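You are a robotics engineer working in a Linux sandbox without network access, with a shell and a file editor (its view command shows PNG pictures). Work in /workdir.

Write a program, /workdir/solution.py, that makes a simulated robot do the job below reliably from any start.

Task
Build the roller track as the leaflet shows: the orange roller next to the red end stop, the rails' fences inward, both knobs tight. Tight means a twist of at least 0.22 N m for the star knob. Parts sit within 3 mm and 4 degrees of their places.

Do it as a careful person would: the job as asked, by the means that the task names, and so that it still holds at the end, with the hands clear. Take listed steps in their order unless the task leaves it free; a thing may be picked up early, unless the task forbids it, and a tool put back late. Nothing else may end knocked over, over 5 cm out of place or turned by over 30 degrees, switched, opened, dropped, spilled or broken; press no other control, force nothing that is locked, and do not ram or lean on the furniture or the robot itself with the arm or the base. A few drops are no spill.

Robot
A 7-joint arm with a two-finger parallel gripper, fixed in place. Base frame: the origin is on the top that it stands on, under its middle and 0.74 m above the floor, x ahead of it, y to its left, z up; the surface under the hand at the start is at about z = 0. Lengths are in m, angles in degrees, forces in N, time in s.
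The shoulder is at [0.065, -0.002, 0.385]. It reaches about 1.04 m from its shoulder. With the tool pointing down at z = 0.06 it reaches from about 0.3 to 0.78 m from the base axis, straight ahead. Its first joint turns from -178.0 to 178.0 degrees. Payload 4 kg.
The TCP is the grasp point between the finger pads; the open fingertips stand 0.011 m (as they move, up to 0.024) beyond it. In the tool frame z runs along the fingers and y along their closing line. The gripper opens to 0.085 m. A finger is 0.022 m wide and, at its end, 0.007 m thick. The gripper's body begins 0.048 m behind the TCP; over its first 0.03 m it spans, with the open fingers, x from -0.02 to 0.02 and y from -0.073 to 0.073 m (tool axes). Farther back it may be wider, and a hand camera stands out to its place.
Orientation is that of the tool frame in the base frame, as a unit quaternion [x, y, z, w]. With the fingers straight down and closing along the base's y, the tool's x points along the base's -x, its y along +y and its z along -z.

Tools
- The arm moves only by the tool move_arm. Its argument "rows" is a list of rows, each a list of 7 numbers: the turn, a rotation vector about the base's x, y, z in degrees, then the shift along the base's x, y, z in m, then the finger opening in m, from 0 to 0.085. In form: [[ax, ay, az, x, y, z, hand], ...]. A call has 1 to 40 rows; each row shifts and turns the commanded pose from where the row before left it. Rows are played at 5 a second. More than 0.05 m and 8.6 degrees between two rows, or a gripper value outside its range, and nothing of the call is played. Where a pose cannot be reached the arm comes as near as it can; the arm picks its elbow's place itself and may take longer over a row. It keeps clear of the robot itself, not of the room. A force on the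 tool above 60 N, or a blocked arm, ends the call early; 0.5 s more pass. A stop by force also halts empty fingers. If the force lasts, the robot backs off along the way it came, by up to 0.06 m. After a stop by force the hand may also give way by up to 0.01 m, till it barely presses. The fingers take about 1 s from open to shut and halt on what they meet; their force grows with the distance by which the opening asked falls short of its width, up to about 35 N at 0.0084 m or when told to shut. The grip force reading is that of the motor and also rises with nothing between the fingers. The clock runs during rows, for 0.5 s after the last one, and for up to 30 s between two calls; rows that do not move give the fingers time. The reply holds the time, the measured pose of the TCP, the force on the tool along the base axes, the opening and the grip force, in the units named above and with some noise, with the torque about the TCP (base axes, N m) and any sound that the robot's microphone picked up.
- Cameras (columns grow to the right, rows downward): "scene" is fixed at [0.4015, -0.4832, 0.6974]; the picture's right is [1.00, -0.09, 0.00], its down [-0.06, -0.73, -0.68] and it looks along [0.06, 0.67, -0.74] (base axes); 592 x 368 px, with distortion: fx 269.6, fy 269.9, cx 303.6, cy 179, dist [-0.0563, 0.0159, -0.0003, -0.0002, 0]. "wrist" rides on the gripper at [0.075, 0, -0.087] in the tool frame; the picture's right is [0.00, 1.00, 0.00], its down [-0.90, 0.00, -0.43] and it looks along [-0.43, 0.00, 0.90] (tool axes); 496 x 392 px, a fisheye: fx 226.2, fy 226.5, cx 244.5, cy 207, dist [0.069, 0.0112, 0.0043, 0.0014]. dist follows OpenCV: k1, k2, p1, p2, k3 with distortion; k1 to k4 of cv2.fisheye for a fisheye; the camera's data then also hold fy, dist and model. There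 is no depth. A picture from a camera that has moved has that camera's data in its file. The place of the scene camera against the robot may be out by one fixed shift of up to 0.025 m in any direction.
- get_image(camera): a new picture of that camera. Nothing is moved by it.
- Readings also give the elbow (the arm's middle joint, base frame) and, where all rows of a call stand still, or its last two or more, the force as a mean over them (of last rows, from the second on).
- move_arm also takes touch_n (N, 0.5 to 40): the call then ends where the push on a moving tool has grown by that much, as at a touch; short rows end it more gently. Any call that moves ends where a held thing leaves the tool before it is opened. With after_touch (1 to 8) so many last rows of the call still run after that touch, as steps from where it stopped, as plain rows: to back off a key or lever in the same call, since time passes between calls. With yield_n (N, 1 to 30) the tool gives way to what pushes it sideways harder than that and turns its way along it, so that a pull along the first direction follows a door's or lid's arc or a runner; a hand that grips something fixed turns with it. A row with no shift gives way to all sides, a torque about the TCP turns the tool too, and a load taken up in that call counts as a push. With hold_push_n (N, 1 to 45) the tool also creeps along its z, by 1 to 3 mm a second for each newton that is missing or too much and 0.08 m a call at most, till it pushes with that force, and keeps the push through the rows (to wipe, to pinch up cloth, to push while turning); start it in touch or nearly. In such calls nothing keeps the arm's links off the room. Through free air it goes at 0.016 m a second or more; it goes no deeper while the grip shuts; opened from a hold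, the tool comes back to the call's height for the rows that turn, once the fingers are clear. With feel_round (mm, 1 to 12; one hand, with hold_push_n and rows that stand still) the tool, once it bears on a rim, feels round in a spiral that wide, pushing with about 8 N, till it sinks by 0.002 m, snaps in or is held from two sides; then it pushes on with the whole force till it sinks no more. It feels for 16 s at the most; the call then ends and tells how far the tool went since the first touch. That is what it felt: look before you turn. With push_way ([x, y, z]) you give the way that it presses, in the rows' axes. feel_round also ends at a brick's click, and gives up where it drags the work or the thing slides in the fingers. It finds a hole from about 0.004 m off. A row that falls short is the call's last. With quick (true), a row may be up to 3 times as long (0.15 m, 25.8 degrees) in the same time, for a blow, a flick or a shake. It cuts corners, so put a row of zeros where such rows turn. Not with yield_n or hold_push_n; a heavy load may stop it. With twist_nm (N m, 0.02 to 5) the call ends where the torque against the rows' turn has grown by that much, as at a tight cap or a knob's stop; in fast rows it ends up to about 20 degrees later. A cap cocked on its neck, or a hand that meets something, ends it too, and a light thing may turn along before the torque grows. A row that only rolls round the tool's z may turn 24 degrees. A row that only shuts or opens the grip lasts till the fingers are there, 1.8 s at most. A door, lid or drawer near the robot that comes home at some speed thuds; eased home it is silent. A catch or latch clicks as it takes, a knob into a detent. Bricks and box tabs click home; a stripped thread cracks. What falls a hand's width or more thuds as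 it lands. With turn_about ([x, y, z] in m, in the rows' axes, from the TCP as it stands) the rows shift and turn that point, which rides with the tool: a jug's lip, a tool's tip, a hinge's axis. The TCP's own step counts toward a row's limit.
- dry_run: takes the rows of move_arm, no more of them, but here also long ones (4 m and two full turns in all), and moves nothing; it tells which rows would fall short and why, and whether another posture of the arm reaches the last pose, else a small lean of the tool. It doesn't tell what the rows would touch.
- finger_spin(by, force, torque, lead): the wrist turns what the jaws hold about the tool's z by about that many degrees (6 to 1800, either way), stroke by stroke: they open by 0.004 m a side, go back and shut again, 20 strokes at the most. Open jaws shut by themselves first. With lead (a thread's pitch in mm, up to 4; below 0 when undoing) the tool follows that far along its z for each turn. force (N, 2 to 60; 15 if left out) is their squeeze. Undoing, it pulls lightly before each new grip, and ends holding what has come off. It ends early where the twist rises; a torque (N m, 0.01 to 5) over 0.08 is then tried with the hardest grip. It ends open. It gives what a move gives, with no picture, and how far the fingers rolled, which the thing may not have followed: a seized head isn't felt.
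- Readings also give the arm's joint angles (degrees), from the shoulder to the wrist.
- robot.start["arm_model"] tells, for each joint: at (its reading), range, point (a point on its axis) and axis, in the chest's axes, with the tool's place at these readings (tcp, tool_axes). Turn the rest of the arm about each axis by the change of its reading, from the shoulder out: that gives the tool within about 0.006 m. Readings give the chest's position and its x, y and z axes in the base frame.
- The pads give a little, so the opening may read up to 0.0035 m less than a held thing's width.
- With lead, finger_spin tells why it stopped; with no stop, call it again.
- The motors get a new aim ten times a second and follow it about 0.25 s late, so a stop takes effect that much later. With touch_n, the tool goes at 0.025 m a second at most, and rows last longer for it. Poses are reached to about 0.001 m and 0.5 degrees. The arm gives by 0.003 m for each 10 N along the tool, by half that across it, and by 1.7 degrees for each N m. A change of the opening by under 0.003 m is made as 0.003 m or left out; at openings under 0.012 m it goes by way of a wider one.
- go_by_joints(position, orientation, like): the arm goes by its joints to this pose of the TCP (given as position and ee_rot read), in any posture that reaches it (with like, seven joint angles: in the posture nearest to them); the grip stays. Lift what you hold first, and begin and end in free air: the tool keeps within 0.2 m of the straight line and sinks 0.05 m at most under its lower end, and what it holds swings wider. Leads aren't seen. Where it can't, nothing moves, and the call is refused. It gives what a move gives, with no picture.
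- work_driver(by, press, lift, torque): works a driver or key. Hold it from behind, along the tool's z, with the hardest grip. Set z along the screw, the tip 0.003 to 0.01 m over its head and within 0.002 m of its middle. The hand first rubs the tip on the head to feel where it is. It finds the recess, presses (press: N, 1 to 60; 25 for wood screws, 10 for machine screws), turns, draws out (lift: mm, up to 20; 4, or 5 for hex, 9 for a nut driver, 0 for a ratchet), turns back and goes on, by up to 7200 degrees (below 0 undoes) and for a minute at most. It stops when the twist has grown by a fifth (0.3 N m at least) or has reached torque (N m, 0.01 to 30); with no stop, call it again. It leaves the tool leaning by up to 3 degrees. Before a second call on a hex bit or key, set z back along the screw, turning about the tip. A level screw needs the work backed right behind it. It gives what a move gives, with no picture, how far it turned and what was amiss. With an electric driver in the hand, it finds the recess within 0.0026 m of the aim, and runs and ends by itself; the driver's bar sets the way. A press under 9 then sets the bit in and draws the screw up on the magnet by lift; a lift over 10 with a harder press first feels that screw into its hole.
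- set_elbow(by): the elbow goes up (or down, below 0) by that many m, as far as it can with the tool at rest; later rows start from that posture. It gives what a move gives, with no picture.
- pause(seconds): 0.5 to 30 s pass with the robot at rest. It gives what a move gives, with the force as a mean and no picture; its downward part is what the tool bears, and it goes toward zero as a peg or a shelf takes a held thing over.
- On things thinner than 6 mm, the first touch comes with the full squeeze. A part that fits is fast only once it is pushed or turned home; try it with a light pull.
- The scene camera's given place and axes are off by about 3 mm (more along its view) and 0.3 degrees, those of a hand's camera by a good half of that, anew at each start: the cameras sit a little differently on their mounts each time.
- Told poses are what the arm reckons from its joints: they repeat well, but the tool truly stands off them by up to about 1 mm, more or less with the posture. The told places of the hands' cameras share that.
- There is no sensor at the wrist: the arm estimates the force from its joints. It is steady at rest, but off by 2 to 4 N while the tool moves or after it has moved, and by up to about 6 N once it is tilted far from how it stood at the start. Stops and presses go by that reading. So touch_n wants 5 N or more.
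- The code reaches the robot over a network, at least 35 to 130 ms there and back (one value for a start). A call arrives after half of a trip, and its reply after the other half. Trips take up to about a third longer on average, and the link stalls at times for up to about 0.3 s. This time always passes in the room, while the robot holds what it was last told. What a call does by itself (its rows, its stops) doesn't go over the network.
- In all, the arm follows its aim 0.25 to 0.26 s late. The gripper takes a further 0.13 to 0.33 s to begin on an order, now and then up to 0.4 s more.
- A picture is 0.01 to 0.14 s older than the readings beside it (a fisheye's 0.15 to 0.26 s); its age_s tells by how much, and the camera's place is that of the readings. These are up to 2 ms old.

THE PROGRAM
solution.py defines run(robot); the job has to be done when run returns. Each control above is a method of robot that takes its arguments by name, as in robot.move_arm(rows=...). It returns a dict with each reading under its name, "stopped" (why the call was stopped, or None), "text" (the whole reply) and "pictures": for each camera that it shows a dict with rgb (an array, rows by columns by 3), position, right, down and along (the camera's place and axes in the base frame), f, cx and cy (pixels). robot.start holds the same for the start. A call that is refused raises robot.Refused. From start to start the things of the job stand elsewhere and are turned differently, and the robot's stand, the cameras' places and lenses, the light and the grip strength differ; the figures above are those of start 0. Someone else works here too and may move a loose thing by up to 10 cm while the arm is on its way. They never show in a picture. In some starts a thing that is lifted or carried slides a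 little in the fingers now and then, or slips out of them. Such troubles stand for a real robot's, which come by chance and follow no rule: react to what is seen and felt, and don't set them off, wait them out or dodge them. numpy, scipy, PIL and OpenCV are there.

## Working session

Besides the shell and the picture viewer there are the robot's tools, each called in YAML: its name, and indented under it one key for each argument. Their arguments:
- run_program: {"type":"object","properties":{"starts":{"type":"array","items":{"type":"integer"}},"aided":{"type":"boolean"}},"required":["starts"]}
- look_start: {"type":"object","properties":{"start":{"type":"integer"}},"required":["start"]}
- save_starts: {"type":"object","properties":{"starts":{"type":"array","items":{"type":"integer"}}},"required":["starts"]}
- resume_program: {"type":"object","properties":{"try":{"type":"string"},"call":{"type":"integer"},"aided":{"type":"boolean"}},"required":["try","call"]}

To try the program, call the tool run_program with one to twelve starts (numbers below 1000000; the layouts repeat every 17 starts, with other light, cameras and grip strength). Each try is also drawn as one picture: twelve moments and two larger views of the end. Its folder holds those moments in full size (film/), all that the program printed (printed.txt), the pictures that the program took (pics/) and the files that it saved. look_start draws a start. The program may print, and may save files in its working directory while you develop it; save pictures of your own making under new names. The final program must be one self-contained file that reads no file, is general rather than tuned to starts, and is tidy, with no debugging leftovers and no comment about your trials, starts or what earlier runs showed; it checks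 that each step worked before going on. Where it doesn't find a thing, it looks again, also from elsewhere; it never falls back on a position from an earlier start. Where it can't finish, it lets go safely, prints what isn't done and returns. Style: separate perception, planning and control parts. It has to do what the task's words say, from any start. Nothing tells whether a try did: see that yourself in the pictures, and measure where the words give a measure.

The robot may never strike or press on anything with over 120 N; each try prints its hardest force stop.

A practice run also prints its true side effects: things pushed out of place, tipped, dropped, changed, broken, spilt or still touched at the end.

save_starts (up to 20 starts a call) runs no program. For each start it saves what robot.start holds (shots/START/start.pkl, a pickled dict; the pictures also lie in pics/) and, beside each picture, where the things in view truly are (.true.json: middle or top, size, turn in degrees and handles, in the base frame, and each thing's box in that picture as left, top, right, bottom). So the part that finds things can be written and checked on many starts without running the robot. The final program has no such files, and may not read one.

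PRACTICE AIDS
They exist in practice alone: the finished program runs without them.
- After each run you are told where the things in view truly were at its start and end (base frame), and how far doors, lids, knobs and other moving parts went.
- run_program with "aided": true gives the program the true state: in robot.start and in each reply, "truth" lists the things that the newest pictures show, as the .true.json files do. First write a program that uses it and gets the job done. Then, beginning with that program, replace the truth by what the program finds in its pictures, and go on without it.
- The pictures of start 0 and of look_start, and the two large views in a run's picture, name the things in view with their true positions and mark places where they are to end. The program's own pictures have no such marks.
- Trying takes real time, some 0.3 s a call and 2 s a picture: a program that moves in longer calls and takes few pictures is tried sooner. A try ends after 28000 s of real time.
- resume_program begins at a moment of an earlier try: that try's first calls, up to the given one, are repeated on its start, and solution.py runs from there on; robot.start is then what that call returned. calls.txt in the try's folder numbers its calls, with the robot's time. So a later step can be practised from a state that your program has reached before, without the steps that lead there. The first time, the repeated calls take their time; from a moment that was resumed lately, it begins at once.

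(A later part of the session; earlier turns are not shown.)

```bash
cd /workdir; sed -n 1,420p src/2_perception.py
```

```text
# ======================================================================================
# Perception: pictures, fitting a model's edges to them, and searching the bench
# ======================================================================================

WOOD = np.array([0.86, 0.78, 0.66])

# Three cues, each a mix of red, green and blue: lightness, warmth and redness. Bare wood has neither of the last two.
LIGHT, WARM, RED = range(3)
CUE_MIX = np.array([[0.3, 0.5, 0.2], [0.5, 0.5, -1.24], [1.0, -1.1, 0.0]])

# The materials by rank, each with its rough colour and the cue that tells it from those further down. Paint is given
# as pale as it looks under a sheen.
MATERIALS = {
    "unknown": ((0.15, 0.15, 0.15), LIGHT),
    "yellow": ((0.88, 0.80, 0.52), WARM),
    "red": ((0.62, 0.17, 0.15), RED),
    "orange": ((0.90, 0.62, 0.42), WARM),
    "black": ((0.17, 0.17, 0.17), LIGHT),
    "dark": ((0.32, 0.32, 0.32), LIGHT),
    "steel": ((0.58, 0.57, 0.56), LIGHT),
    "hole": ((0.45, 0.40, 0.34), LIGHT),
    "bright": ((0.85, 0.85, 0.85), WARM),
    "wood": (WOOD, LIGHT),
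}
RANK = {name: rank for rank, name in enumerate(MATERIALS)}
MATERIAL_CUE = np.array([cue for _, cue in MATERIALS.values()])
MATERIAL_LEVELS = np.array([colour for colour, _ in MATERIALS.values()]) @ CUE_MIX.T

Fit = namedtuple("Fit", "body support weakest", defaults=(0.0, 0.0))
Mount = namedtuple("Mount", "told error")  # the camera's told pose in the tool frame, and how far off that it truly is


def cast(bodies, eye, rays):
    """The depth and the material that each ray meets first; wood where it meets no body."""
    depth, material = np.full(len(rays), np.inf), np.full(len(rays), RANK["wood"])
    for body in bodies:
        to_middle = body.middle - eye
        near = np.flatnonzero(to_middle @ to_middle - (rays @ to_middle) ** 2 < body.bounds.half @ body.bounds.half)
        for solid in body.solids if len(near) else ():
            place = body.pose @ solid.place
            enter, by_top = solid.hit(transform(inverse(place), eye), rays[near] @ place[:3, :3])
            nearer = enter < depth[near]
            depth[near[nearer]] = enter[nearer]
            material[near[nearer]] = np.where(by_top[nearer], RANK[solid.material], RANK[solid.side])
    return depth, material


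def camera_pose(picture):
    """The camera's pose as it is told: x to the picture's right, y down it, z along the view."""
    result = pose(*picture["position"])
    result[:3, :3] = Rotation.from_matrix([picture["right"], picture["down"], picture["along"]]).as_matrix().T
    return result


class View:
    """A picture of the hand's fisheye camera, with its colours balanced on the bench's wood."""

    FIELD = 1.12  # radians from the axis, up to which the picture is used

    def __init__(self, picture, opening, mount):
        told = camera_pose(picture)
        self.tool, self.opening = told @ inverse(mount.told), opening
        self.eye, self.axes = told[:3, 3] + self.tool[:3, :3] @ mount.error, told[:3, :3].T
        self.focal = np.array([picture["f"], picture.get("fy", picture["f"])])
        self.centre = np.array([picture["cx"], picture["cy"]])
        self.lens = np.r_[np.asarray(picture["dist"])[3::-1], 1.0]
        self.size = np.array(picture["rgb"].shape[1::-1])
        self.hand = make_hand(round(opening, 3)).at(self.tool)
        self.colours = self.balance(picture["rgb"].astype(float)).astype(np.float32)
        self.cues = (self.colours @ CUE_MIX.T).astype(np.float32)

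    @staticmethod
    def balance(rgb):
        pixels = rgb[::3, ::3].reshape(-1, 3)
        saturation = 1 - pixels[:, 2] / (pixels[:, 0] + 1)
        woody = pixels[(saturation > 0.1) & (saturation < 0.42) & (pixels[:, 1] > 90) & (pixels[:, 0] >= pixels[:, 1])]
        return rgb * (WOOD / np.median(woody, axis=0) if len(woody) > 200 else 1 / 255)

    def project(self, points):
        """The pixels of points in the base frame, and whether each is inside the picture."""
        local = (points - self.eye) @ self.axes.T
        angle = np.arctan2(np.hypot(local[..., 0], local[..., 1]), local[..., 2])
        bent = angle * np.polyval(self.lens, angle ** 2)
        pixels = self.centre + self.focal * unit(local[..., :2]) * bent[..., None]
        return pixels, (angle < self.FIELD) & ((pixels > 3) & (pixels < self.size - 4)).all(axis=-1)

    def rays(self, pixels):
        flat = (pixels - self.centre) / self.focal
        angle = bent = np.linalg.norm(flat, axis=-1, keepdims=True)
        for _ in range(12):
            angle = bent / np.polyval(self.lens, angle ** 2)
        return np.concatenate([unit(flat) * np.sin(angle), np.cos(angle)], axis=-1) @ self.axes

    def sample(self, image, pixels):
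        x, y = pixels[..., 0].astype(np.float32), pixels[..., 1].astype(np.float32)
        return cv2.remap(image, x, y, cv2.INTER_LINEAR, borderMode=cv2.BORDER_REPLICATE)


class Probes:
    """Short lines across a body's visible edges in one view, and how much the picture steps along each."""

    STEP = 0.5

    def __init__(self, view, body, others, reach):
        local, directions = body.edges(view.eye)
        points, directions = transform(body.pose, local), directions @ body.pose[:3, :3].T
        pixels, inside = view.project(points)
        along = view.project(points + 1e-4 * directions)[0] - pixels
        across = unit(along[:, ::-1] * [1, -1])
        distance = np.linalg.norm(points - view.eye, axis=1)
        inside &= np.linalg.norm(along, axis=1) > 0.25e-4 * view.focal[0] / distance

        bodies = [body] + list(others) + ([] if body.kind == "fingers" else [view.hand])
        flanks = [pixels + side * across for side in (0.9, -0.9, 3.5, -3.5)]
        depth, material = (found.reshape(4, -1) for found in cast(bodies, view.eye, view.rays(np.vstack(flanks))))
        cue = MATERIAL_CUE[material[:2].min(axis=0)]
        contrast = MATERIAL_LEVELS[material[0], cue] - MATERIAL_LEVELS[material[1], cue]
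        exposed = cast(bodies, view.eye, unit(points - view.eye))[0] > distance - 0.0006
        keep = inside & exposed & (np.abs(contrast) > 0.1) & (material != RANK["unknown"]).all(axis=0)

        self.index, self.local, self.pixels, self.across = np.flatnonzero(keep), local[keep], pixels[keep], across[keep]
        self.shifts = np.arange(-reach, reach + 0.1, self.STEP)
        self.steps = self.read(view, cue[keep], contrast[keep])
        self.levers = np.stack([((view.project(transform(nudged(body.pose, step), self.local))[0] - self.pixels)
                                 * self.across).sum(axis=1) / step.sum()
                                for step in np.diag([1e-5] * 3 + [1e-3] * 3)], axis=1)

    def read(self, view, cue, contrast):
        """The step in each probe's cue over two pixels, as a share of the contrast that is expected there."""
        if not len(cue):
            return np.zeros((0, len(self.shifts)))
        shifts = np.arange(self.shifts[0] - 1, self.shifts[-1] + 1.1, self.STEP)
        line = self.pixels[:, None] + shifts[:, None] * self.across[:, None]
        beside = 0.8 * self.across[:, None, ::-1] * [1, -1]
        cues = sum(view.sample(view.cues, line + side * beside) for side in (-1, 0, 1)) / 3
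        levels = cues[np.arange(len(cue)), :, cue]
        return (levels[:, 4:] - levels[:, :-4]) / contrast[:, None]

    def peaks(self):
        """How far along each probe its edge lies, and whether there is one."""
        steps = self.steps
        crest = (steps[:, 1:-1] >= steps[:, :-2]) & (steps[:, 1:-1] > steps[:, 2:])
        merit = crest * steps[:, 1:-1] * (1 - 0.6 * (self.shifts[1:-1] / self.shifts[-1]) ** 2)
        best, rows = merit.argmax(axis=1) + 1, np.arange(len(steps))
        before, top, after = (steps[rows, best + i] for i in (-1, 0, 1))
        between = 0.5 * (before - after) / np.minimum(before - 2 * top + after, -1e-6)
        return self.shifts[best] + self.STEP * np.clip(between, -0.5, 0.5), crest[rows, best - 1] & (top > 0.18)


def coarse_step(probes, slack):
    """Tries steps on a grid over the three freest ways to move, and returns the one that lays most edges right."""
    levers, steps = np.vstack([p.levers for p in probes]), np.vstack([p.steps for p in probes])
    some = slice(None, None, 1 + len(levers) // 300)
    levers, steps = levers[some], np.pad(np.clip(steps[some], 0, 0.5), ((0, 0), (1, 1)))
    steps = ndimage.maximum_filter1d(steps, 3, axis=1)
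    reach = probes[0].shifts[-1]
    pixels_per_unit = np.percentile(np.abs(levers), 90, axis=0) + 1e-9
    spans = np.minimum(2.5 * slack * pixels_per_unit, reach)
    free = np.argsort(-spans)[:3]
    ranges = [np.linspace(-span, span, 2 * int(span / 1.2) + 1) / scale if way in free and span > 1.2 else [0.0]
              for way, (span, scale) in enumerate(zip(spans, pixels_per_unit))]
    trials = np.stack(np.meshgrid(*ranges), axis=-1).reshape(-1, 6)
    columns = np.clip(np.rint((trials @ levers.T + reach) / Probes.STEP) + 1, 0, steps.shape[1] - 1).astype(int)
    merit = steps[np.arange(len(levers)), columns].mean(axis=1) - 0.002 * ((trials / slack) ** 2).sum(axis=1)
    return trials[merit.argmax()]


def fit(body, views, others, slack, reach=10):
    """Moves the body, within about slack of its pose, till its edges lie on those in the views.

    slack holds three shifts and three turns in the body's axes; reach is how many pixels off it may be.
    The result's support is the share of the edges in sight that were found. Its weakest is the least such share among
    the edges that pin the body along one of its axes.
    """
    slack, guess = np.asarray(slack, float), body.pose
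    for stage, stage_reach in enumerate((reach, 3.0, 2.0, 2.0)):
        probes = [Probes(view, body, others, stage_reach) for view in views]
        levers = np.vstack([p.levers for p in probes])
        if len(levers) < 12:
            return Fit(body)
        if stage == 0:
            body = body.at(nudged(body.pose, coarse_step(probes, slack)))
            continue
        misses, found = (np.concatenate(column) for column in zip(*[p.peaks() for p in probes]))
        step, drift = np.zeros(6), offset(guess, body.pose)
        for _ in range(6):
            weights = found / (1 + ((misses - levers @ step) / (0.25 * stage_reach)) ** 2)
            normal = (levers.T * weights) @ levers + np.diag(slack ** -2.0)
            step = np.linalg.solve(normal, (levers.T * weights) @ misses - drift / slack ** 2)
        body = body.at(nudged(body.pose, step))
    right, pinning = found & (np.abs(misses - levers @ step) < 0.8), levers[:, :3] ** 2
    return Fit(body, right.mean(), np.min(right @ pinning / pinning.sum(axis=0)))


def ranked(fits):
    return sorted(fits, key=lambda result: -result.support)


def best_of(fits):
    return ranked(fits)[0]


def calibrate(shots):
    """Finds the hand camera's mount from (picture, told tool pose) pairs that show the open fingers."""
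    mounts = [inverse(tool) @ camera_pose(picture) for picture, tool in shots]
    told = nudged(mounts[0], np.mean([offset(mounts[0], mount) for mount in mounts], axis=0))
    errors = []
    for picture, _ in shots:
        view = View(picture, WIDE_OPEN, Mount(told, np.zeros(3)))
        found = fit(make_fingers(WIDE_OPEN).at(view.tool), [view], [], [0.002] * 3 + [0.01] * 3, reach=12)
        if found.support > 0.75:
            errors.append(offset(found.body.pose, view.tool)[:3])
    return Mount(told, np.median(errors, axis=0) if errors else np.zeros(3))


def ramp(values, start, end):
    return np.clip((values - start) / (end - start), 0, 1)


def tones(view):
    """For each pixel, how well (0 to 255) it passes for each of the tones that the patterns are made of."""
    red, green, blue = np.moveaxis(cv2.GaussianBlur(view.colours, (0, 0), 0.6) + 0.02, -1, 0)
    light = view.cues[..., LIGHT]
    grey, greyish = ramp(red / blue, 1.19, 1.10), ramp(red / blue, 1.26, 1.16)
    chroma, hue = 1 - blue / red, (red - green) / np.maximum(red - blue, 0.01)  # a white sheen leaves the hue as it is
    yellow = ramp(chroma, 0.24, 0.31) * ramp(hue, 0.37, 0.31)
    orange = ramp(chroma, 0.30, 0.38) * ramp(hue, 0.30, 0.37) * ramp(hue, 0.72, 0.64)
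    crimson = ramp(chroma, 0.20, 0.30) * ramp(hue, 0.56, 0.66)
    plain = 1 - np.maximum.reduce([yellow, orange, crimson])
    dark = ramp(light, 0.58, 0.45) * plain
    bare, slate = (1 - grey) * plain * (1 - dark), grey * ramp(light, 0.70, 0.58)
    maps = {"dark": dark, "pale": 1 - dark, "metal": grey * ramp(light, 0.35, 0.55), "yellow": yellow, "orange": orange,
            "red": cv2.dilate(crimson, np.ones((3, 3))), "bare": bare, "covered": np.maximum(1 - bare, greyish),
            "dull": plain, "trim": np.maximum(dark, yellow), "slate": slate, "not slate": 1 - slate,
            "grey": grey,
            "paper": greyish * ramp(light, 0.55, 0.7), "ground": np.maximum(bare, ramp(light, 0.62, 0.42))}
    return {tone: np.rint(255 * share).astype(np.uint8) for tone, share in maps.items()}


def spots(xs, ys):
    return np.array(list(itertools.product(xs, ys)))


def ring(radius, count):
    angles = np.linspace(0, 2 * np.pi, count, endpoint=False)
    return radius * np.stack([np.cos(angles), np.sin(angles)], axis=1)


# How each thing looks from above: groups of points, each with its tone and its height. The search starts from every
# place that has the first group's tone. Then come the turn after which the look repeats, and the least score.
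Pattern = namedtuple("Pattern", "groups period least")


def roller_pattern(tone):
    return Pattern([(tone, 0.025, spots([-0.05, 0.0, 0.05], [0.0])),
                    ("bare", 0.02, spots([-0.092, 0.092], [-0.013, 0.013])),
                    (tone, 0.025, spots(spread(0.075, 0.015), [-0.005, 0.005])),
                    ("ground", 0.02, spots(spread(0.075, 0.025), [-0.021, 0.021]))], 180, 0.45)


PATTERNS = {
    "frame": Pattern([("red", 0.05, spots([0.148], spread(0.075, 0.03))),
                      ("trim", BEAM_TOP, spots(spread(0.14, 0.03), [-0.085, 0.085])),
                      ("pale", BEAM_TOP, spots(spread(0.14, 0.03), [-0.102, 0.102])),
                      ("pale", BEAM_TOP, spots([-0.162, 0.162], [-0.087, 0.087]))], 360, 0.25),
    "leaflet": Pattern([("covered", 0.007, spots([0.006], [-0.2, 0.0, 0.2])),
                        ("bare", 0.007, spots([-0.007], [-0.19, -0.1, 0.0, 0.1, 0.19])),
                        ("bare", 0.007, spots([0.002], [-0.226, 0.226])),
                        ("bare", 0.007, spots([0.02, 0.04, 0.06], [-0.25])),
                        ("bare", 0.007, spots([0.02, 0.04, 0.06], [0.25])),
                        ("covered", 0.007, spots([0.006, 0.02], spread(0.2, 0.04))),
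                        ("paper", 0.007, spots([0.01], spread(0.2, 0.04)))], 360, 0.15),
    "steel roller": roller_pattern("metal"),
    "orange roller": roller_pattern("orange"),
    "rail": Pattern([("yellow", 0.008, spots([-0.125, 0.0, 0.125], [0.0])),
                     ("yellow", 0.008, spots(spread(0.135, 0.03), [-0.012, 0.012])),
                     ("dull", 0.008, spots([-0.155, 0.155], [-0.01, 0.01]))], 180, 0.6),
    "knob": Pattern([("slate", KNOB_TOP, ring(0.006, 3)), ("not slate", KNOB_TOP, ring(0.026, 12)),
                     ("slate", KNOB_TOP, ring(0.012, 8)), ("not slate", KNOB_TOP, ring(0.034, 12))], 1, 0.35),
}


class Mosaic:
    """The bench from above, pieced together from the nearest of some views."""

    CELL = 0.0025

    def __init__(self, views):
        self.views, self.levels = views, {}
        eyes = np.array([view.eye for view in views])
        margin = 1.2 * eyes[:, 2].max()
        self.corner = eyes[:, :2].min(axis=0) - margin
        self.shape = np.ceil((eyes[:, :2].max(axis=0) + margin - self.corner) / self.CELL).astype(int)
        self.tones = [tones(view) for view in views]
        self.hidden = [self.hidden_pixels(view) for view in views]

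    @staticmethod
    def hidden_pixels(view):
        width, height = view.size
        pixels = np.stack(np.meshgrid(np.arange(1.5, width, 4), np.arange(1.5, height, 4)), axis=-1)
        depth = cast([view.hand, STAND], view.eye, view.rays(pixels.reshape(-1, 2)))[0]
        coarse = cv2.dilate(np.isfinite(depth).reshape(pixels.shape[:2]).astype(np.uint8), np.ones((3, 3)))
        return cv2.resize(coarse, (int(width), int(height)), interpolation=cv2.INTER_NEAREST)

    def level(self, height):
        """For each cell at that height, the view that shows it best (-1: none) and its pixel there."""
        if height not in self.levels:
            source, nearest = np.full(self.shape, -1, np.int8), np.full(self.shape, np.inf)
            pixels = np.zeros((*self.shape, 2), np.float32)
            for index, view in enumerate(self.views):
                extent = view.eye[:2] + [[-1.5], [1.5]] * view.eye[2:]
                low, high = np.clip((extent - self.corner) / self.CELL, 0, self.shape).astype(int)
                patch = tuple(map(slice, low, high))
                cells = np.moveaxis(np.mgrid[patch], 0, -1) * self.CELL + self.corner
                points = np.dstack([cells, np.full(high - low, height)])
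                found, inside = view.project(points)
                distance = np.linalg.norm(points - view.eye, axis=-1)
                better = inside & (view.sample(self.hidden[index], found) == 0) & (distance < nearest[patch])
                source[patch][better], pixels[patch][better] = index, found[better]
                nearest[patch][better] = distance[better]
            self.levels[height] = source, pixels
        return self.levels[height]

    def layer(self, tone, height):
        """That tone's map at that height; nan where no view shows the place."""
        source, pixels = self.level(height)
        layer = np.full(self.shape, np.nan, np.float32)
        for index, view in enumerate(self.views):
            layer[source == index] = view.sample(self.tones[index][tone], pixels)[source == index] / 255
        layer[[0, -1]] = layer[:, [0, -1]] = np.nan
        return layer

    def in_the_open(self, cells, height, bodies):
        """Those of the cells that the bodies neither fill nor hide."""
        points = np.c_[cells * self.CELL + self.corner, np.full(len(cells), height)]
        source, free = self.level(height)[0][tuple(cells.T)], np.ones(len(cells), bool)
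        for index, view in enumerate(self.views):
            sight = points[source == index] - view.eye
            free[source == index] = cast(bodies, view.eye, unit(sight))[0] > np.linalg.norm(sight, axis=1) + 0.012
        return cells[free]

    def matches(self, pattern, count, others):
        """The poses on the bench at which the pattern fits best, the best first."""
        layers = [self.layer(tone, height) for tone, height, _ in pattern.groups]
        seeds = self.in_the_open(2 * np.argwhere(layers[0][::2, ::2] > 0.5), pattern.groups[0][1], others)
        anchor = pattern.groups[0][2].mean(axis=0)
        found = []
        for yaw in np.arange(0, pattern.period, 2.0):
            turn = pose(yaw=yaw)[:2, :2]
            cells, score = seeds, np.ones(len(seeds))
            for layer, (_, _, points) in zip(layers, pattern.groups):
                steps = np.rint((points - anchor) @ turn.T / self.CELL).astype(int)
                where = np.clip(cells[:, None] + steps, 0, self.shape - 1)
                score = score * np.nan_to_num(layer[where[..., 0], where[..., 1]], nan=0.7).mean(axis=1)
                cells, score = cells[score > pattern.least], score[score > pattern.least]
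            found.append(np.c_[cells * self.CELL + self.corner - turn @ anchor, np.full(len(cells), yaw), score])
        found, best = np.vstack(found), []
        while len(found) and len(best) < count:
            x, y, yaw, _ = found[found[:, 3].argmax()]
            best.append(pose(x, y, 0, yaw))
            found = found[np.hypot(found[:, 0] - x, found[:, 1] - y) > 0.025]
        return best


MODELS = {body.kind: body for body in (FRAME, LEAFLET, ORANGE_ROLLER, RAIL, KNOB, STEEL_ROLLER)}

# For each kind: the ways in which it may lie on a pose that its pattern gave; how unsure a rough pose of it is, how far
# it may have slid in the fingers, and how far it may have settled when let go; the least support that counts as seen
# in a search, and where the thing is known to be.
Looks = namedtuple("Looks", "lies rough slid settled least least_known")
ROLLER_LOOKS = Looks([pose(z=0.018)], [0.005, 0.005, 0.002, 0.01, 0.3, 3], [0.005, 0.0004, 0.003, 0.01, 3, 0.4],
                     [0.002, 0.002, 0.002, 0.01, 0.7, 1], 0.42, 0.42)
LOOKS = {
    "frame": Looks([pose()], [0.006, 0.006, 0.001, 0.1, 0.1, 2],
                   None, [0.003, 0.003, 0.0007, 0.15, 0.15, 0.6], 0.5, 0.3),
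    "leaflet": Looks([pose()], [0.005, 0.008, 0.001, 0.1, 0.1, 1.5], None, None, 0.45, None),
    "steel roller": ROLLER_LOOKS,
    "orange roller": ROLLER_LOOKS,
    "rail": Looks([pose(yaw=yaw) @ pose(y=0.004) for yaw in (0, 180)], [0.006, 0.006, 0.0007, 0.1, 0.1, 2],
                  [0.005, 0.0004, 0.003, 0.5, 3, 0.4], [0.002, 0.002, 0.002, 0.5, 0.7, 1], 0.65, 0.55),
    "knob": Looks([pose(yaw=yaw) for yaw in (0, 20, 40)], [0.004, 0.004, 0.0007, 0.1, 0.1, 8],
                  [0.002, 0.0004, 0.002, 0.5, 2, 1], [0.003, 0.003, 0.004, 0.1, 0.1, 8], 0.7, 0.5),
}
HELD_SUPPORT, SEATED_SUPPORT = 0.5, 0.4  # the same for a part in the fingers, and for one in its seat
PINNED_SUPPORT = 0.08  # a long part that is off lengthwise still has most of its edges right, but not its ends


def overlap(body, others):
    """Whether the body reaches into one of the others, or shares much of its surface with one of its kind."""
    points = transform(body.pose, body.shell(0.01))
    return (any(other.distance(points).min() < -0.004 for other in others)
            or any(np.mean(other.distance(points) < 0.002) > 0.3 for other in others if other.kind == body.kind))


def share_in_sight(view, body, others):
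    points = transform(body.pose, body.shell(0.04))[::3]
    sight = points - view.eye
    free = cast([view.hand] + list(others), view.eye, unit(sight))[0] > np.linalg.norm(sight, axis=1)
    return np.mean(view.project(points)[1] & free)


def clearest(views, body, others, count=2):
    """Those few of the views that show the body best."""
    def merit(view):
        return share_in_sight(view, body, others) ** 2 / np.linalg.norm(body.position - view.eye)

    return sorted(views, key=merit, reverse=True)[:count]


def refit(guesses, views, others, reach=10):
    """The best fit of a body that rests on something, from some rough guesses of its pose."""
    def settle(body):
        rack = [RACK.at(body.pose)] if "roller" in body.kind and body.position[2] < 0.025 else []
        return fit(body, views, list(others) + rack, LOOKS[body.kind].rough, reach)

    best = best_of(map(settle, guesses))
    return best_of([best, settle(best.body)]) if 0.25 < best.support < 0.85 else best
```

```bash
cd /workdir; sed -n 420,570p src/2_perception.py
```

```text
def fit_held(part, view, others):
    """Fits a part in the fingers. It is taken to have slid only where that lays clearly more of its edges right."""
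    slack = np.array(LOOKS[part.kind].slid)
    firm = fit(part, [view], others, np.minimum(slack, [0.001, 0.0004, 0.0006, 0.4, 0.3, 0.4]), reach=4)
    slid = fit(part, [view], others, slack, reach=16)
    if max(firm.support, slid.support) < HELD_SUPPORT + 0.15:
        pivoted = [part.at(turned(part.pose, view.tool[:3, 3], angle, view.tool[:3, 1])) for angle in (-14, -7, 7, 14)]
        slid = best_of([slid] + [fit(guess, [view], others, slack, reach=16) for guess in pivoted])
    return slid if slid.support > firm.support + 0.06 else firm


def grounded(body, eye):
    """The body, drawn along the sight line from eye as far as it takes not to be sunk into the bench."""
    sunk = max(0.0, body.bounds.half[2] - 0.002 - body.middle[2])
    sight = eye - body.position
    return body.at(shifted(body.pose, sunk * sight / sight[2]))


def search(mosaic, model, count, others):
    """Up to count things like the model that the mosaic's views show, apart from the other bodies."""
    kind, sure, doubtful = model.kind, [], []
    for place in mosaic.matches(PATTERNS[kind], count + 8, others):
        known, guesses = list(others) + sure, [model.at(place @ lie) for lie in LOOKS[kind].lies]
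        if len(sure) < count and not overlap(guesses[0], known):
            views = clearest(mosaic.views, guesses[0], known)
            best = refit(guesses, views, known)
            best = best._replace(body=grounded(best.body, views[0].eye))
            if best.support > 0.85 and not overlap(best.body, known):
                sure.append(best.body)
            elif best.support > LOOKS[kind].least:
                doubtful.append(best)
    for result in ranked(doubtful):
        if len(sure) < count and not overlap(result.body, list(others) + sure):
            sure.append(result.body)
    return sure


def along(half_length, radius):
    """Points on a tube round the x axis."""
    return np.array([[x, y, z] for x in np.linspace(-half_length, half_length, 15) for y, z in ring(radius, 4)])


# For a part that has fallen and lies anyhow: its tone, and the materials against which that tells nothing; points that
# lie within its outline however it has tumbled about them; those tumbles, how far from one of them it may be, and the
# least support that counts as seen.
Fallen = namedtuple("Fallen", "tone alike core tumbles slack least")
ROLLER_TUMBLES = [pose(x) for x in (-0.012, 0, 0.012)], [0.005, 0.005, 0.005, 0.01, 2, 2]
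FALLEN = {
    "steel roller": Fallen("metal", ("steel", "bright"), along(0.075, 0.012), *ROLLER_TUMBLES, 0.42),
    "orange roller": Fallen("orange", (), along(0.075, 0.012), *ROLLER_TUMBLES, 0.5),
    "rail": Fallen("yellow", ("yellow",), along(0.14, 0.011),
                   [pose(yaw=yaw, roll=roll) @ pose(y=0.007, z=-0.008)
                    for yaw in (0, 180) for roll in range(0, 360, 30)],
                   [0.005, 0.005, 0.005, 6, 1, 1], 0.68),
    "knob": Fallen("grey", ("dark", "black", "unknown"), Rotation.random(40, random_state=0).apply(0.015 * UP),
                   [pose(yaw=yaw, pitch=pitch) @ pose(z=-0.024, yaw=spin) for spin in (0, 30)
                    for pitch, step in ((0, 360), (45, 60), (88, 30), (135, 60), (180, 360))
                    for yaw in range(0, 360, step)],
                   [0.005, 0.005, 0.005, 6, 6, 6], 0.55),
}
FACES = {"rail": [pose(), pose(z=0.0225, roll=90)], "knob": [pose()]}  # the poses in which they lie flat on the bench
LENIENCY = 0.7  # the share of the least support that will do for a fallen part where nothing better is seen


class Evidence:
    """Where some views agree that there is something with a part's tone which the known bodies do not explain."""

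    CELL = 0.005

    def __init__(self, views, kind, bodies):
        self.views, self.fallen = views, FALLEN[kind]
        self.maps = [self.weigh(view, bodies) for view in views]

    def weigh(self, view, bodies):
        """For each pixel: how much it speaks for the part, how much against it, and how far it sees."""
        pixels = np.stack(np.meshgrid(*[np.arange(0.5, size, 2) for size in view.size]), axis=-1)
        rays, printed = view.rays(pixels.reshape(-1, 2)), [body for body in bodies if body.kind == "leaflet"]
        depth, material = cast(bodies + [view.hand], view.eye, rays)
        blind = np.isin(material, [RANK[name] for name in self.fallen.alike])
        blind |= np.isfinite(cast(printed, view.eye, rays)[0])
        pale = np.isin(material, [RANK["bright"], RANK["steel"]])
        blind, pale, nearness = (np.kron(ndimage.maximum_filter(each.reshape(pixels.shape[:2]), 3), np.ones((2, 2)))
                                 for each in (blind, pale, 1 / depth))
        shares = tones(view)
        shown = shares[self.fallen.tone] / 255 * np.where(pale * (self.fallen.tone == "grey"), shares["dark"] / 255, 1)
        return np.dstack([shown * (1 - blind), 1 - shown, 1 / np.maximum(nearness, 1 / 0.7)]).astype(np.float32)

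    def votes(self, points):
        tally = np.zeros(points.shape[:-1] + (2,))
        for view, weights in zip(self.views, self.maps):
            pixels, inside = view.project(points)
            found = view.sample(weights, pixels)
            exposed = np.linalg.norm(points - view.eye, axis=-1) < found[..., 2] + 0.01
            tally += found[..., :2] * (inside & exposed)[..., None]
        return tally[..., 0] / (tally[..., 0] + 2 * tally[..., 1] + 0.5)

    def home_in(self, point):
        """The pose about the point at which the part's core gets the most votes."""
        core, random = self.fallen.core, np.random.default_rng(0)
        trials = np.r_[point, 0, 0] + random.normal(size=(3000, 5)) * [core.max() / 2, core.max() / 2, 0.012, 180, 8]
        for scatter in np.geomspace(1, 0.15, 10):
            turns = Rotation.from_euler("ZY", trials[:, 3:], degrees=True).as_matrix()
            points = core @ turns.transpose(0, 2, 1) + trials[:, None, :3]
            best = trials[np.argsort(-(self.votes(points) * (points[..., 2] > -0.003)).mean(axis=1))[:20]]
            changes = random.normal(size=(500, 5)) * scatter * [0.01, 0.01, 0.008, 4, 4]
            trials = np.vstack([best, np.repeat(best, 25, axis=0) + changes])
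        return pose(*best[0])

    def suspects(self, count, hub, cleared):
        """Points about which the part may lie, the likeliest first: near the hub, and away from cleared points."""
        cells = np.moveaxis(np.mgrid[-0.15:0.68:self.CELL, -0.75:0.75:self.CELL], 0, -1)
        heights = np.arange(0.008, 0.1, 0.008)
        votes = np.array([self.votes(np.dstack([cells, np.full(cells.shape[:2], height)])) for height in heights])
        middle, inner, outer = (ndimage.uniform_filter(votes, (2, width, width)) for width in (5, 9, 15))
        merit = middle - (outer * 15 ** 2 - inner * 9 ** 2) / (15 ** 2 - 9 ** 2)
        merit *= np.maximum(1 - np.linalg.norm(cells - hub[:2], axis=-1), 0) * (np.linalg.norm(cells, axis=-1) < 0.8)
        merit *= STAND.distance(np.insert(cells, 2, 0.08, axis=-1).reshape(-1, 3)).reshape(merit.shape[1:]) > 0.02
        for _ in range(count):
            for point in cleared:
                merit[:, np.linalg.norm(cells - point[:2], axis=-1) < 0.03] = 0
            if merit.max() > 0.14:
                level, *cell = np.unravel_index(merit.argmax(), merit.shape)
                peak = np.r_[cells[tuple(cell)], heights[level]]
                place = self.home_in(peak)
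                yield place[:3, 3]
                cleared = [peak, *transform(place, self.fallen.core)]


def bedded(part):
    """The part, laid exactly flat if one of its faces is all but flat on the bench."""
    for face in FACES.get(part.kind, ()):
        base = part.pose @ inverse(face)
        if tilt(base) < 8 and base[2, 3] < 0.003:
            return part.at(pose(*base[:2, 3], 0, heading(base)) @ face)
    return part


def identify(model, point, views, others):
    """Fits a part, however it lies, to what views from all round show about that point."""
    fallen, place = FALLEN[model.kind], Evidence(views, model.kind, others).home_in(point)
    guesses = [model.at((levelled(place) if model is KNOB else place) @ tumble) for tumble in fallen.tumbles]
    for kept, reach in ((10, 8), (4, 6), (1, 4)):
        fits = ranked(fit(guess, views, others, fallen.slack, reach) for guess in guesses)
        guesses = [result.body for result in fits[:kept]]
    return Fit(None) if overlap(guesses[0], others) else fits[0]._replace(body=bedded(guesses[0]))
```

```bash
cd /workdir; cat src/3_planning.py
```

```text
# ======================================================================================
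# Planning: reach, clearance, grips and routes
# ======================================================================================

SHOULDER = np.array([0.06, 0.0, 0.385])
WRIST_LENGTH = 0.3095
NEAREST, FARTHEST = 0.25, 0.712  # of the wrist from the shoulder
MODEST = np.array([0.62, 0.68])  # the most x and y of the hand in poses that are free to choose; walls may lie beyond
REARMOST = np.cos(np.radians(125))  # of the wrist's azimuth
MOST_SWIVEL = 150
DOWN = pose(roll=180)

FLOOR = 0.004  # the hand keeps this far above the bench, so that it misses the rack too
BERTH = {"leaflet": 0.012, "stand": 0.006}
GRIP_GAP, ROUTE_GAP = 0.002, 0.02
APPROACH, LIFT = 0.10, 0.045


def upright(x=0.0, y=0.0, z=0.0, yaw=0.0, pitch=0.0, roll=0.0):
    """A tool pose with the fingers down and the camera toward yaw; pitch leans the wrist that way too."""
    return pose(x, y, z, yaw, pitch, roll) @ DOWN


def backed(tool, distance):
    return tool @ pose(z=-distance)


def raised(tool, height):
    return shifted(tool, height * UP)


def posture_of(tool):
    """The wrist's azimuth and radius about the shoulder, the TCP's height, and the hand's swivel, pitch and roll."""
    yaw, pitch = np.degrees(np.arctan2([tool[0, 1], -tool[2, 0]], [-tool[1, 1], -tool[2, 2]]))
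    roll = np.degrees(np.arcsin(np.clip(-tool[2, 1], -1, 1)))
    x, y, _ = tool[:3, 3] - WRIST_LENGTH * tool[:3, 2] - SHOULDER
    azimuth = np.degrees(np.arctan2(y, x))
    return np.array([azimuth, np.hypot(x, y), tool[2, 3], wrap(yaw - azimuth), pitch, roll])


def tool_in(posture):
    azimuth, radius, height, swivel, pitch, roll = posture
    tool = upright(yaw=azimuth + swivel, pitch=pitch, roll=roll)
    tool[:3, 3] = SHOULDER + transform(pose(yaw=azimuth), [radius, 0, 0]) + WRIST_LENGTH * tool[:3, 2]
    tool[2, 3] = height
    return tool


def ceiling(postures):
    """The greatest height of the TCP that the arm reaches in each of the postures."""
    wrist_height = SHOULDER[2] + np.sqrt(np.maximum(FARTHEST ** 2 - postures[:, 1] ** 2, 0))
    return wrist_height - WRIST_LENGTH * np.cos(np.radians(postures[:, 4:])).prod(axis=1)


def in_reach(tool, give=0.0):
    wrist = tool[:3, 3] - WRIST_LENGTH * tool[:3, 2] - SHOULDER
    radius = np.hypot(*wrist[:2])
    return radius > NEAREST - give and np.linalg.norm(wrist) < FARTHEST + give and wrist[0] > REARMOST * radius - give


def modest(tool):
    return in_reach(tool) and (np.abs([tool[:2, 3], backed(tool, WRIST_LENGTH)[:2, 3]]) < MODEST).all()


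def strain(tool):
    """How awkward a pose is for the arm, in degrees of lean; inf where it is out of reach."""
    swivel = abs(posture_of(tool)[3])
    if not in_reach(tool) or swivel > MOST_SWIVEL:
        return np.inf
    return np.degrees(np.arccos(np.clip(-tool[2, 2], -1, 1))) + swivel / 30 + max(0, swivel - 110) / 3


@lru_cache(maxsize=64)
def hand_points(opening, spacing):
    return make_hand(opening).shell(spacing)


def clearance(tools, points, obstacles):
    """The least room that points of the tool frame have at any of the tool poses."""
    swept = np.vstack([transform(tool, points) for tool in tools])
    rooms = [body.distance(swept).min() - BERTH.get(body.kind, 0) for body in obstacles]
    return min([swept[:, 2].min() - FLOOR] + rooms)


def load_points(load):
    """Points all over a held part, which is posed in the tool frame."""
    return transform(load.pose, load.shell(0.01))


def moving_points(opening, load):
    return np.vstack([hand_points(round(opening, 3), 0.015)] + ([load_points(load)] if load else []))


def way_out(tool, opening, load, obstacles):
    """Tool poses that lift a part just taken. Where something overhangs it, it is first drawn from under that."""
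    low, points, options = raised(tool, 0.008), moving_points(opening, load), []
    for slide in [np.zeros(2)] + [slide for distance in np.arange(0.015, 0.13, 0.015) for slide in ring(distance, 12)]:
        drawn = [shifted(low, np.r_[share * slide, 0]) for share in np.linspace(0, 1, 6)]
        rising = [raised(drawn[-1], height) for height in np.arange(0.02, 0.14, 0.015)]
        room = clearance(rising, load_points(load), obstacles)
        if not slide.any() or in_reach(drawn[-1]) and clearance(drawn, points, obstacles) > -0.002:
            options.append((room, [low, drawn[-1], raised(drawn[-1], LIFT - 0.008)]))
            if room > 0.012:
                break
    return max(options, key=lambda option: option[0])[1]


def with_room(tool, opening, load, obstacles):
    """The tool pose, raised as far as it takes for the hand and its load to be well clear."""
    points = moving_points(opening, load)
    return next((each for each in (raised(tool, height) for height in np.arange(0, 0.08, 0.01))
                 if clearance([each], points, obstacles) > 0.008), tool)


def plan_route(start, goal, winding, opening, load, obstacles):
    """Tool poses that rise, swing round the shoulder and sink to the goal, as low as is well clear.

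    winding is the last joint's angle. The result is None if no way is free.
    """
    first, last, points = posture_of(start), posture_of(goal), moving_points(opening, load)
    first[3] = winding + wrap(first[3] - winding)
    count = int(np.max(np.abs(last - first) / [4, 0.03, np.inf, 7, 5, 5])) + 2
    shares = np.linspace(0, 1, count)
    detours = itertools.product(np.arange(0, 0.28, 0.03), (0, 0.04, 0.08, 0.12, -0.04))
    best, most_room = None, GRIP_GAP
    for rise, bulge in sorted(detours, key=lambda detour: detour[0] + 0.6 * abs(detour[1])):
        postures = first + np.outer(shares, last - first)
        postures[:, 1] += bulge * np.sin(np.pi * shares)
        postures[:, 2] = np.maximum(postures[:, 2], np.minimum(max(first[2], last[2]) + rise, ceiling(postures)))
        swing = [tool_in(posture) for posture in postures]
        if all(in_reach(tool, 0.012) for tool in swing[1:]):
            room = clearance(swing, points, obstacles)
            if room > ROUTE_GAP:
                return swing + [goal]
            if room > most_room + 0.002:
                best, most_room = swing + [goal], room
    return best


def pinch(point, width, depth, yaw=0.0, pitch=0.0, roll=0.0):
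    """The tool pose at which the fingertips, shut on that width, stand depth beyond the point."""
    return upright(*point, yaw, pitch, roll) @ pose(z=depth - fingertip(width))


def depth_for(drop, pitch):
    """The depth at which the lowest corner of a pitched fingertip is drop below the point."""
    return (drop - 0.011 * abs(np.sin(np.radians(pitch)))) / np.cos(np.radians(pitch))


def knob_pinch(yaw, pitch):
    return pinch([0, 0, KNOB_TOP - 0.002], KNOB_WIDTH, depth_for(0.0105, pitch), yaw, pitch)


# A hold lists the tool poses, in a part's frame, that give one and the same grip on it, the width that is gripped, the
# opening with which the fingers get there, and what that grip costs.
Hold = namedtuple("Hold", "tools width ready cost")


def roller_hold(x, depth, pitch, cost):
    tools = [pinch([x * way, 0, 0], 2 * ROLLER_RADIUS, depth, 90 - 90 * way, pitch, roll)
             for way in (1, -1) for roll in sorted(range(-27, 28, 3), key=abs)]
    return Hold(tools, 2 * ROLLER_RADIUS, 0.044, cost + 2000 * abs(x))


def rail_hold(edge, x, yaw, pitch):
    """A hold at x along the edge of the fence or of the plate."""
    tool = edge @ pinch([x, 0, 0], RAIL_PLATE, depth_for(0.0095, pitch), yaw, pitch)
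    return Hold([tool], RAIL_PLATE, 0.022, 600 * abs(x))


def round_hold(height, width, depth, yaws, pitch, cost):
    """A hold across a knob at that height, from any of the yaws."""
    return Hold([pinch([0, 0, height], width, depth, yaw, pitch) for yaw in yaws], width, width + 0.012, cost)


FENCE_EDGE, PLATE_EDGE = pose(0, FENCE_LINE, FENCE_TOP - 0.005), pose(0, 0.01, RAIL_PLATE / 2, roll=-90)
ROLLER_HOLDS = [roller_hold(x, depth, pitch, cost) for x in (0, -0.035, 0.035)
                for depth, cost in ((0.010, 0), (0.006, 6), (0.003, 20)) for pitch in range(-25, 26, 5)]
RAIL_HOLDS = [rail_hold(FENCE_EDGE, x, yaw, pitch)
              for x in (0, -0.02, 0.02) for yaw in (0, 180) for pitch in range(-24, 25, 3)]
KNOB_HOLDS = [Hold([knob_pinch(yaw, pitch) for yaw in range(0, 360, 60)], KNOB_WIDTH, 0.05, 0)
              for pitch in range(-12, 31, 3)]

# A rail that has fallen or is hemmed in may also be held by its plate or by an end, and such a knob by its head from any
# side or by its washer.
RAIL_RESCUES = [rail_hold(edge, x, yaw, pitch) for edge in (FENCE_EDGE, PLATE_EDGE) for pitch in range(-24, 25, 12)
                for x in (0, -0.025, 0.025, -0.05, 0.05, -0.09, 0.09, -0.13, 0.13) for yaw in (0, 180)]
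KNOB_RESCUES = [round_hold(KNOB_TOP - 0.006, width, depth, range(first, 360, 60), pitch, cost)
                for first, width in ((0, KNOB_WIDTH), (30, KNOB_SPAN)) for pitch in range(-180, 180, 5)
                for depth, cost in ((0.008, 0), (0.003, 15), (-0.001, 30))]
KNOB_RESCUES += [round_hold(0.001, 2 * WASHER_RADIUS, depth, range(0, 360, 20), pitch, cost)
                 for depth, cost in ((0.009, 45), (0.004, 60)) for pitch in range(120, 241, 10)]

# For each kind: its holds, the opening for letting go, and from where, in its seat's axes, the camera shows both the
# held part and the seat.
Handling = namedtuple("Handling", "holds release lookout")
ROLLER_HANDLING = Handling(ROLLER_HOLDS, 0.040, [0, 0, 0.04])
HANDLING = {
    "steel roller": ROLLER_HANDLING,
    "orange roller": ROLLER_HANDLING,
    "rail": Handling(RAIL_HOLDS, 0.014, [0, -0.045, 0.05]),
    "knob": Handling(KNOB_HOLDS, 0.049, [0, 0, 0.028]),
}

# For a kind that has an upper side: the holds for a fallen part, the hand's pitches and rolls for setting it down, and
# the tilt from which it still settles upright.
Righting = namedtuple("Righting", "holds leans steady")
RIGHTING = {
    "rail": Righting(RAIL_RESCUES, spots(range(-24, 25, 12), (-42, 0, 42)), 55),
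    "knob": Righting(KNOB_RESCUES, spots(range(-70, 46, 5), [0]), 12),
}
FIRST_TURN = 60

# grasp is the tool's pose in the part's frame as it takes the part, and put its pose in the seat's frame as it lets go;
# a transfer with no seat ends on the bench, and its put is in the base frame.
Transfer = namedtuple("Transfer", "cost part seat hold grasp put")


def accessible(tool, widths, obstacles, gap=GRIP_GAP):
    """Whether the hand, at each of those openings, has room there, on the way in, and for lifting."""
    tools = [tool, backed(tool, 0.02), backed(tool, 0.05), backed(tool, APPROACH), raised(tool, LIFT)]
    points = np.vstack([hand_points(width, 0.006) for width in widths])
    return (all(in_reach(each, 0.01 - gap) for each in tools)
            and all(clearance([each], points, obstacles) > gap for each in tools))


def easiest(tools, place, twists, widths, obstacles, limit):
    """The least strain below limit, with its tool pose, at which the hand gets at a place and can twist it."""
    places = [place @ pose(yaw=twist) for twist in twists]
    options = [(max(strain(each @ tool) for each in places), index) for index, tool in enumerate(tools)]
    for cost, index in sorted(options):
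        if cost < limit and all(accessible(each @ tools[index], widths, obstacles) for each in places):
            return cost, tools[index]
    return np.inf, None


def plan_transfer(part, seat, target, obstacles):
    """The easiest way to take the part and to put it at target, the pose of its seat; None if there is none."""
    handling, best, limit = HANDLING[part.kind], None, np.inf
    twists = (0, -FIRST_TURN) if part.kind == "knob" else (0,)
    for hold in sorted(handling.holds, key=lambda hold: hold.cost + 100 * hold.tools[0][2, 2]):
        spare = limit - hold.cost
        taking, grasp = easiest(hold.tools, part.pose, (0,), (hold.width, hold.ready), obstacles, spare)
        if grasp is not None:
            widths = (hold.width, handling.release)
            putting, put = easiest(hold.tools, target, twists, widths, obstacles, spare - taking)
            if put is not None:
                limit = hold.cost + taking + putting
                best = Transfer(limit, part, seat, hold, grasp, put)
    return best


def plan_next(parts, targets, obstacles):
    """The transfer to make first; targets gives the poses of the free seats that parts of one kind are to fill."""
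    def plan(part, seat):
        return plan_transfer(part, seat, targets[seat], [body for body in obstacles if body is not part])

    seats = list(targets)
    if len(seats) == len(parts) == 2:
        pairings = [[plan(part, seat) for part, seat in zip(order, seats)] for order in (parts, parts[::-1])]
        plans = min(pairings, key=lambda plans: sum(each.cost if each else 1e3 for each in plans))
    else:
        nearest_first = sorted(parts, key=lambda part: np.linalg.norm(part.position - targets[seats[0]][:3, 3]))
        plans = (plan(part, seat) for seat in seats for part in nearest_first)
    return next(filter(None, plans), None)


def outward(point):
    return np.degrees(np.arctan2(point[1] - SHOULDER[1], point[0] - SHOULDER[0]))


def unrest(part):
    """What it costs to let go of a part posed so on the bench: it should settle upright, or else on its side."""
    angle, lengthwise = tilt(part.pose), abs(part.pose[2, 0]) * part.bounds.half[0]
    if angle < RIGHTING[part.kind].steady:
        return 3 * angle + 3000 * lengthwise
    return 400 + abs(angle - 85) if 72 < angle < 112 else np.inf


def placings(tool, grasp, sites):
    """The tool pose, brought over each of the sites and turned every way, the best first.

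    A part that is left on its side is easiest to take again with its top pointing away from the robot.
    """
    def cost(put):
        return strain(put) - 30 * (put @ inverse(grasp))[:2, 2] @ unit(put[:2, 3])

    puts = [pose(*site, 0, outward(site) + yaw) @ tool for site in sites for yaw in range(-150, 151, 30)]
    return sorted((put for put in puts if modest(put) and strain(put) < np.inf), key=cost)


def plan_righting(part, sites, obstacles):
    """The transfer to one of those sites on the bench that leaves a part most nearly upright; None if there is none."""
    handling, options = HANDLING[part.kind], []
    for hold in RIGHTING[part.kind].holds:
        tools = [tool for tool in hold.tools if modest(part.pose @ tool)]
        taking, grasp = easiest(tools, part.pose, (0,), (hold.width, hold.ready), obstacles, 60)
        for pitch, roll in RIGHTING[part.kind].leans if grasp is not None else ():
            tool = upright(pitch=pitch, roll=roll) @ pose(*-inverse(grasp)[:3, 3])
            cost = hold.cost + taking + 0.8 * np.hypot(pitch, roll) + unrest(part.at(tool @ inverse(grasp)))
            if cost < np.inf:
                options.append((cost, hold, grasp, tool))
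    for cost, hold, grasp, tool in sorted(options, key=lambda option: option[0]):
        load, widths = load_points(part.at(inverse(grasp))), (hold.width, handling.release)
        tool = raised(tool, -transform(tool, load)[:, 2].min())
        if clearance([tool], hand_points(handling.release, 0.006), []) > GRIP_GAP:
            for put in placings(tool, grasp, sites):
                if clearance([raised(put, 0.03)], load, obstacles) > 0.025 and accessible(put, widths, obstacles):
                    return Transfer(cost, part, None, hold, grasp, put)
    return None


def vantages(point, obstacles):
    """Tool poses from which the camera looks at the point from four sides, as far as the arm can get there."""
    points = moving_points(WIDE_OPEN, None)
    for pitch, roll in ((-25, 0), (0, 25), (25, 0), (0, -25)):
        tools = (pose(*point, outward(point), pitch + more, roll) @ upright(yaw=swivel) @ pose(-0.03, 0, -0.16)
                 for more in (0, 12, -12, 24, -24) for swivel in (0, 90, -90))
        free = (tool for tool in tools if modest(tool) and clearance([tool], points, obstacles) > ROUTE_GAP)
        yield from itertools.islice(free, 1)


Strokes = namedtuple("Strokes", "pitch start end")


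def plan_strokes(centre, obstacles):
    """The hand's pitch, and the yaws between which it turns a knob that is to end at centre; None if it can't."""
    points = np.vstack([hand_points(width, 0.006) for width in (KNOB_WIDTH, HANDLING["knob"].release)])
    yaws, options = outward(centre) + np.arange(120, -121, -10), []
    for pitch in (0, 8, 14, 18, 21, 25, 29):
        tools = [pose(*centre) @ knob_pinch(yaw, pitch) for yaw in yaws]
        free = [in_reach(tool, 0.003) and clearance([tool], points, obstacles) > GRIP_GAP for tool in tools]
        runs, count = ndimage.label(free)
        for run in (yaws[runs == label] for label in range(1, count + 1)):
            span = (run[0] - run[-1]) // 60 * 60
            if span:
                options.append((span - 8 * pitch, Strokes(pitch, run.mean() + span / 2, run.mean() - span / 2)))
        if options and options[-1][1].start - options[-1][1].end > 200:
            break
    return max(options)[1] if options else None
```

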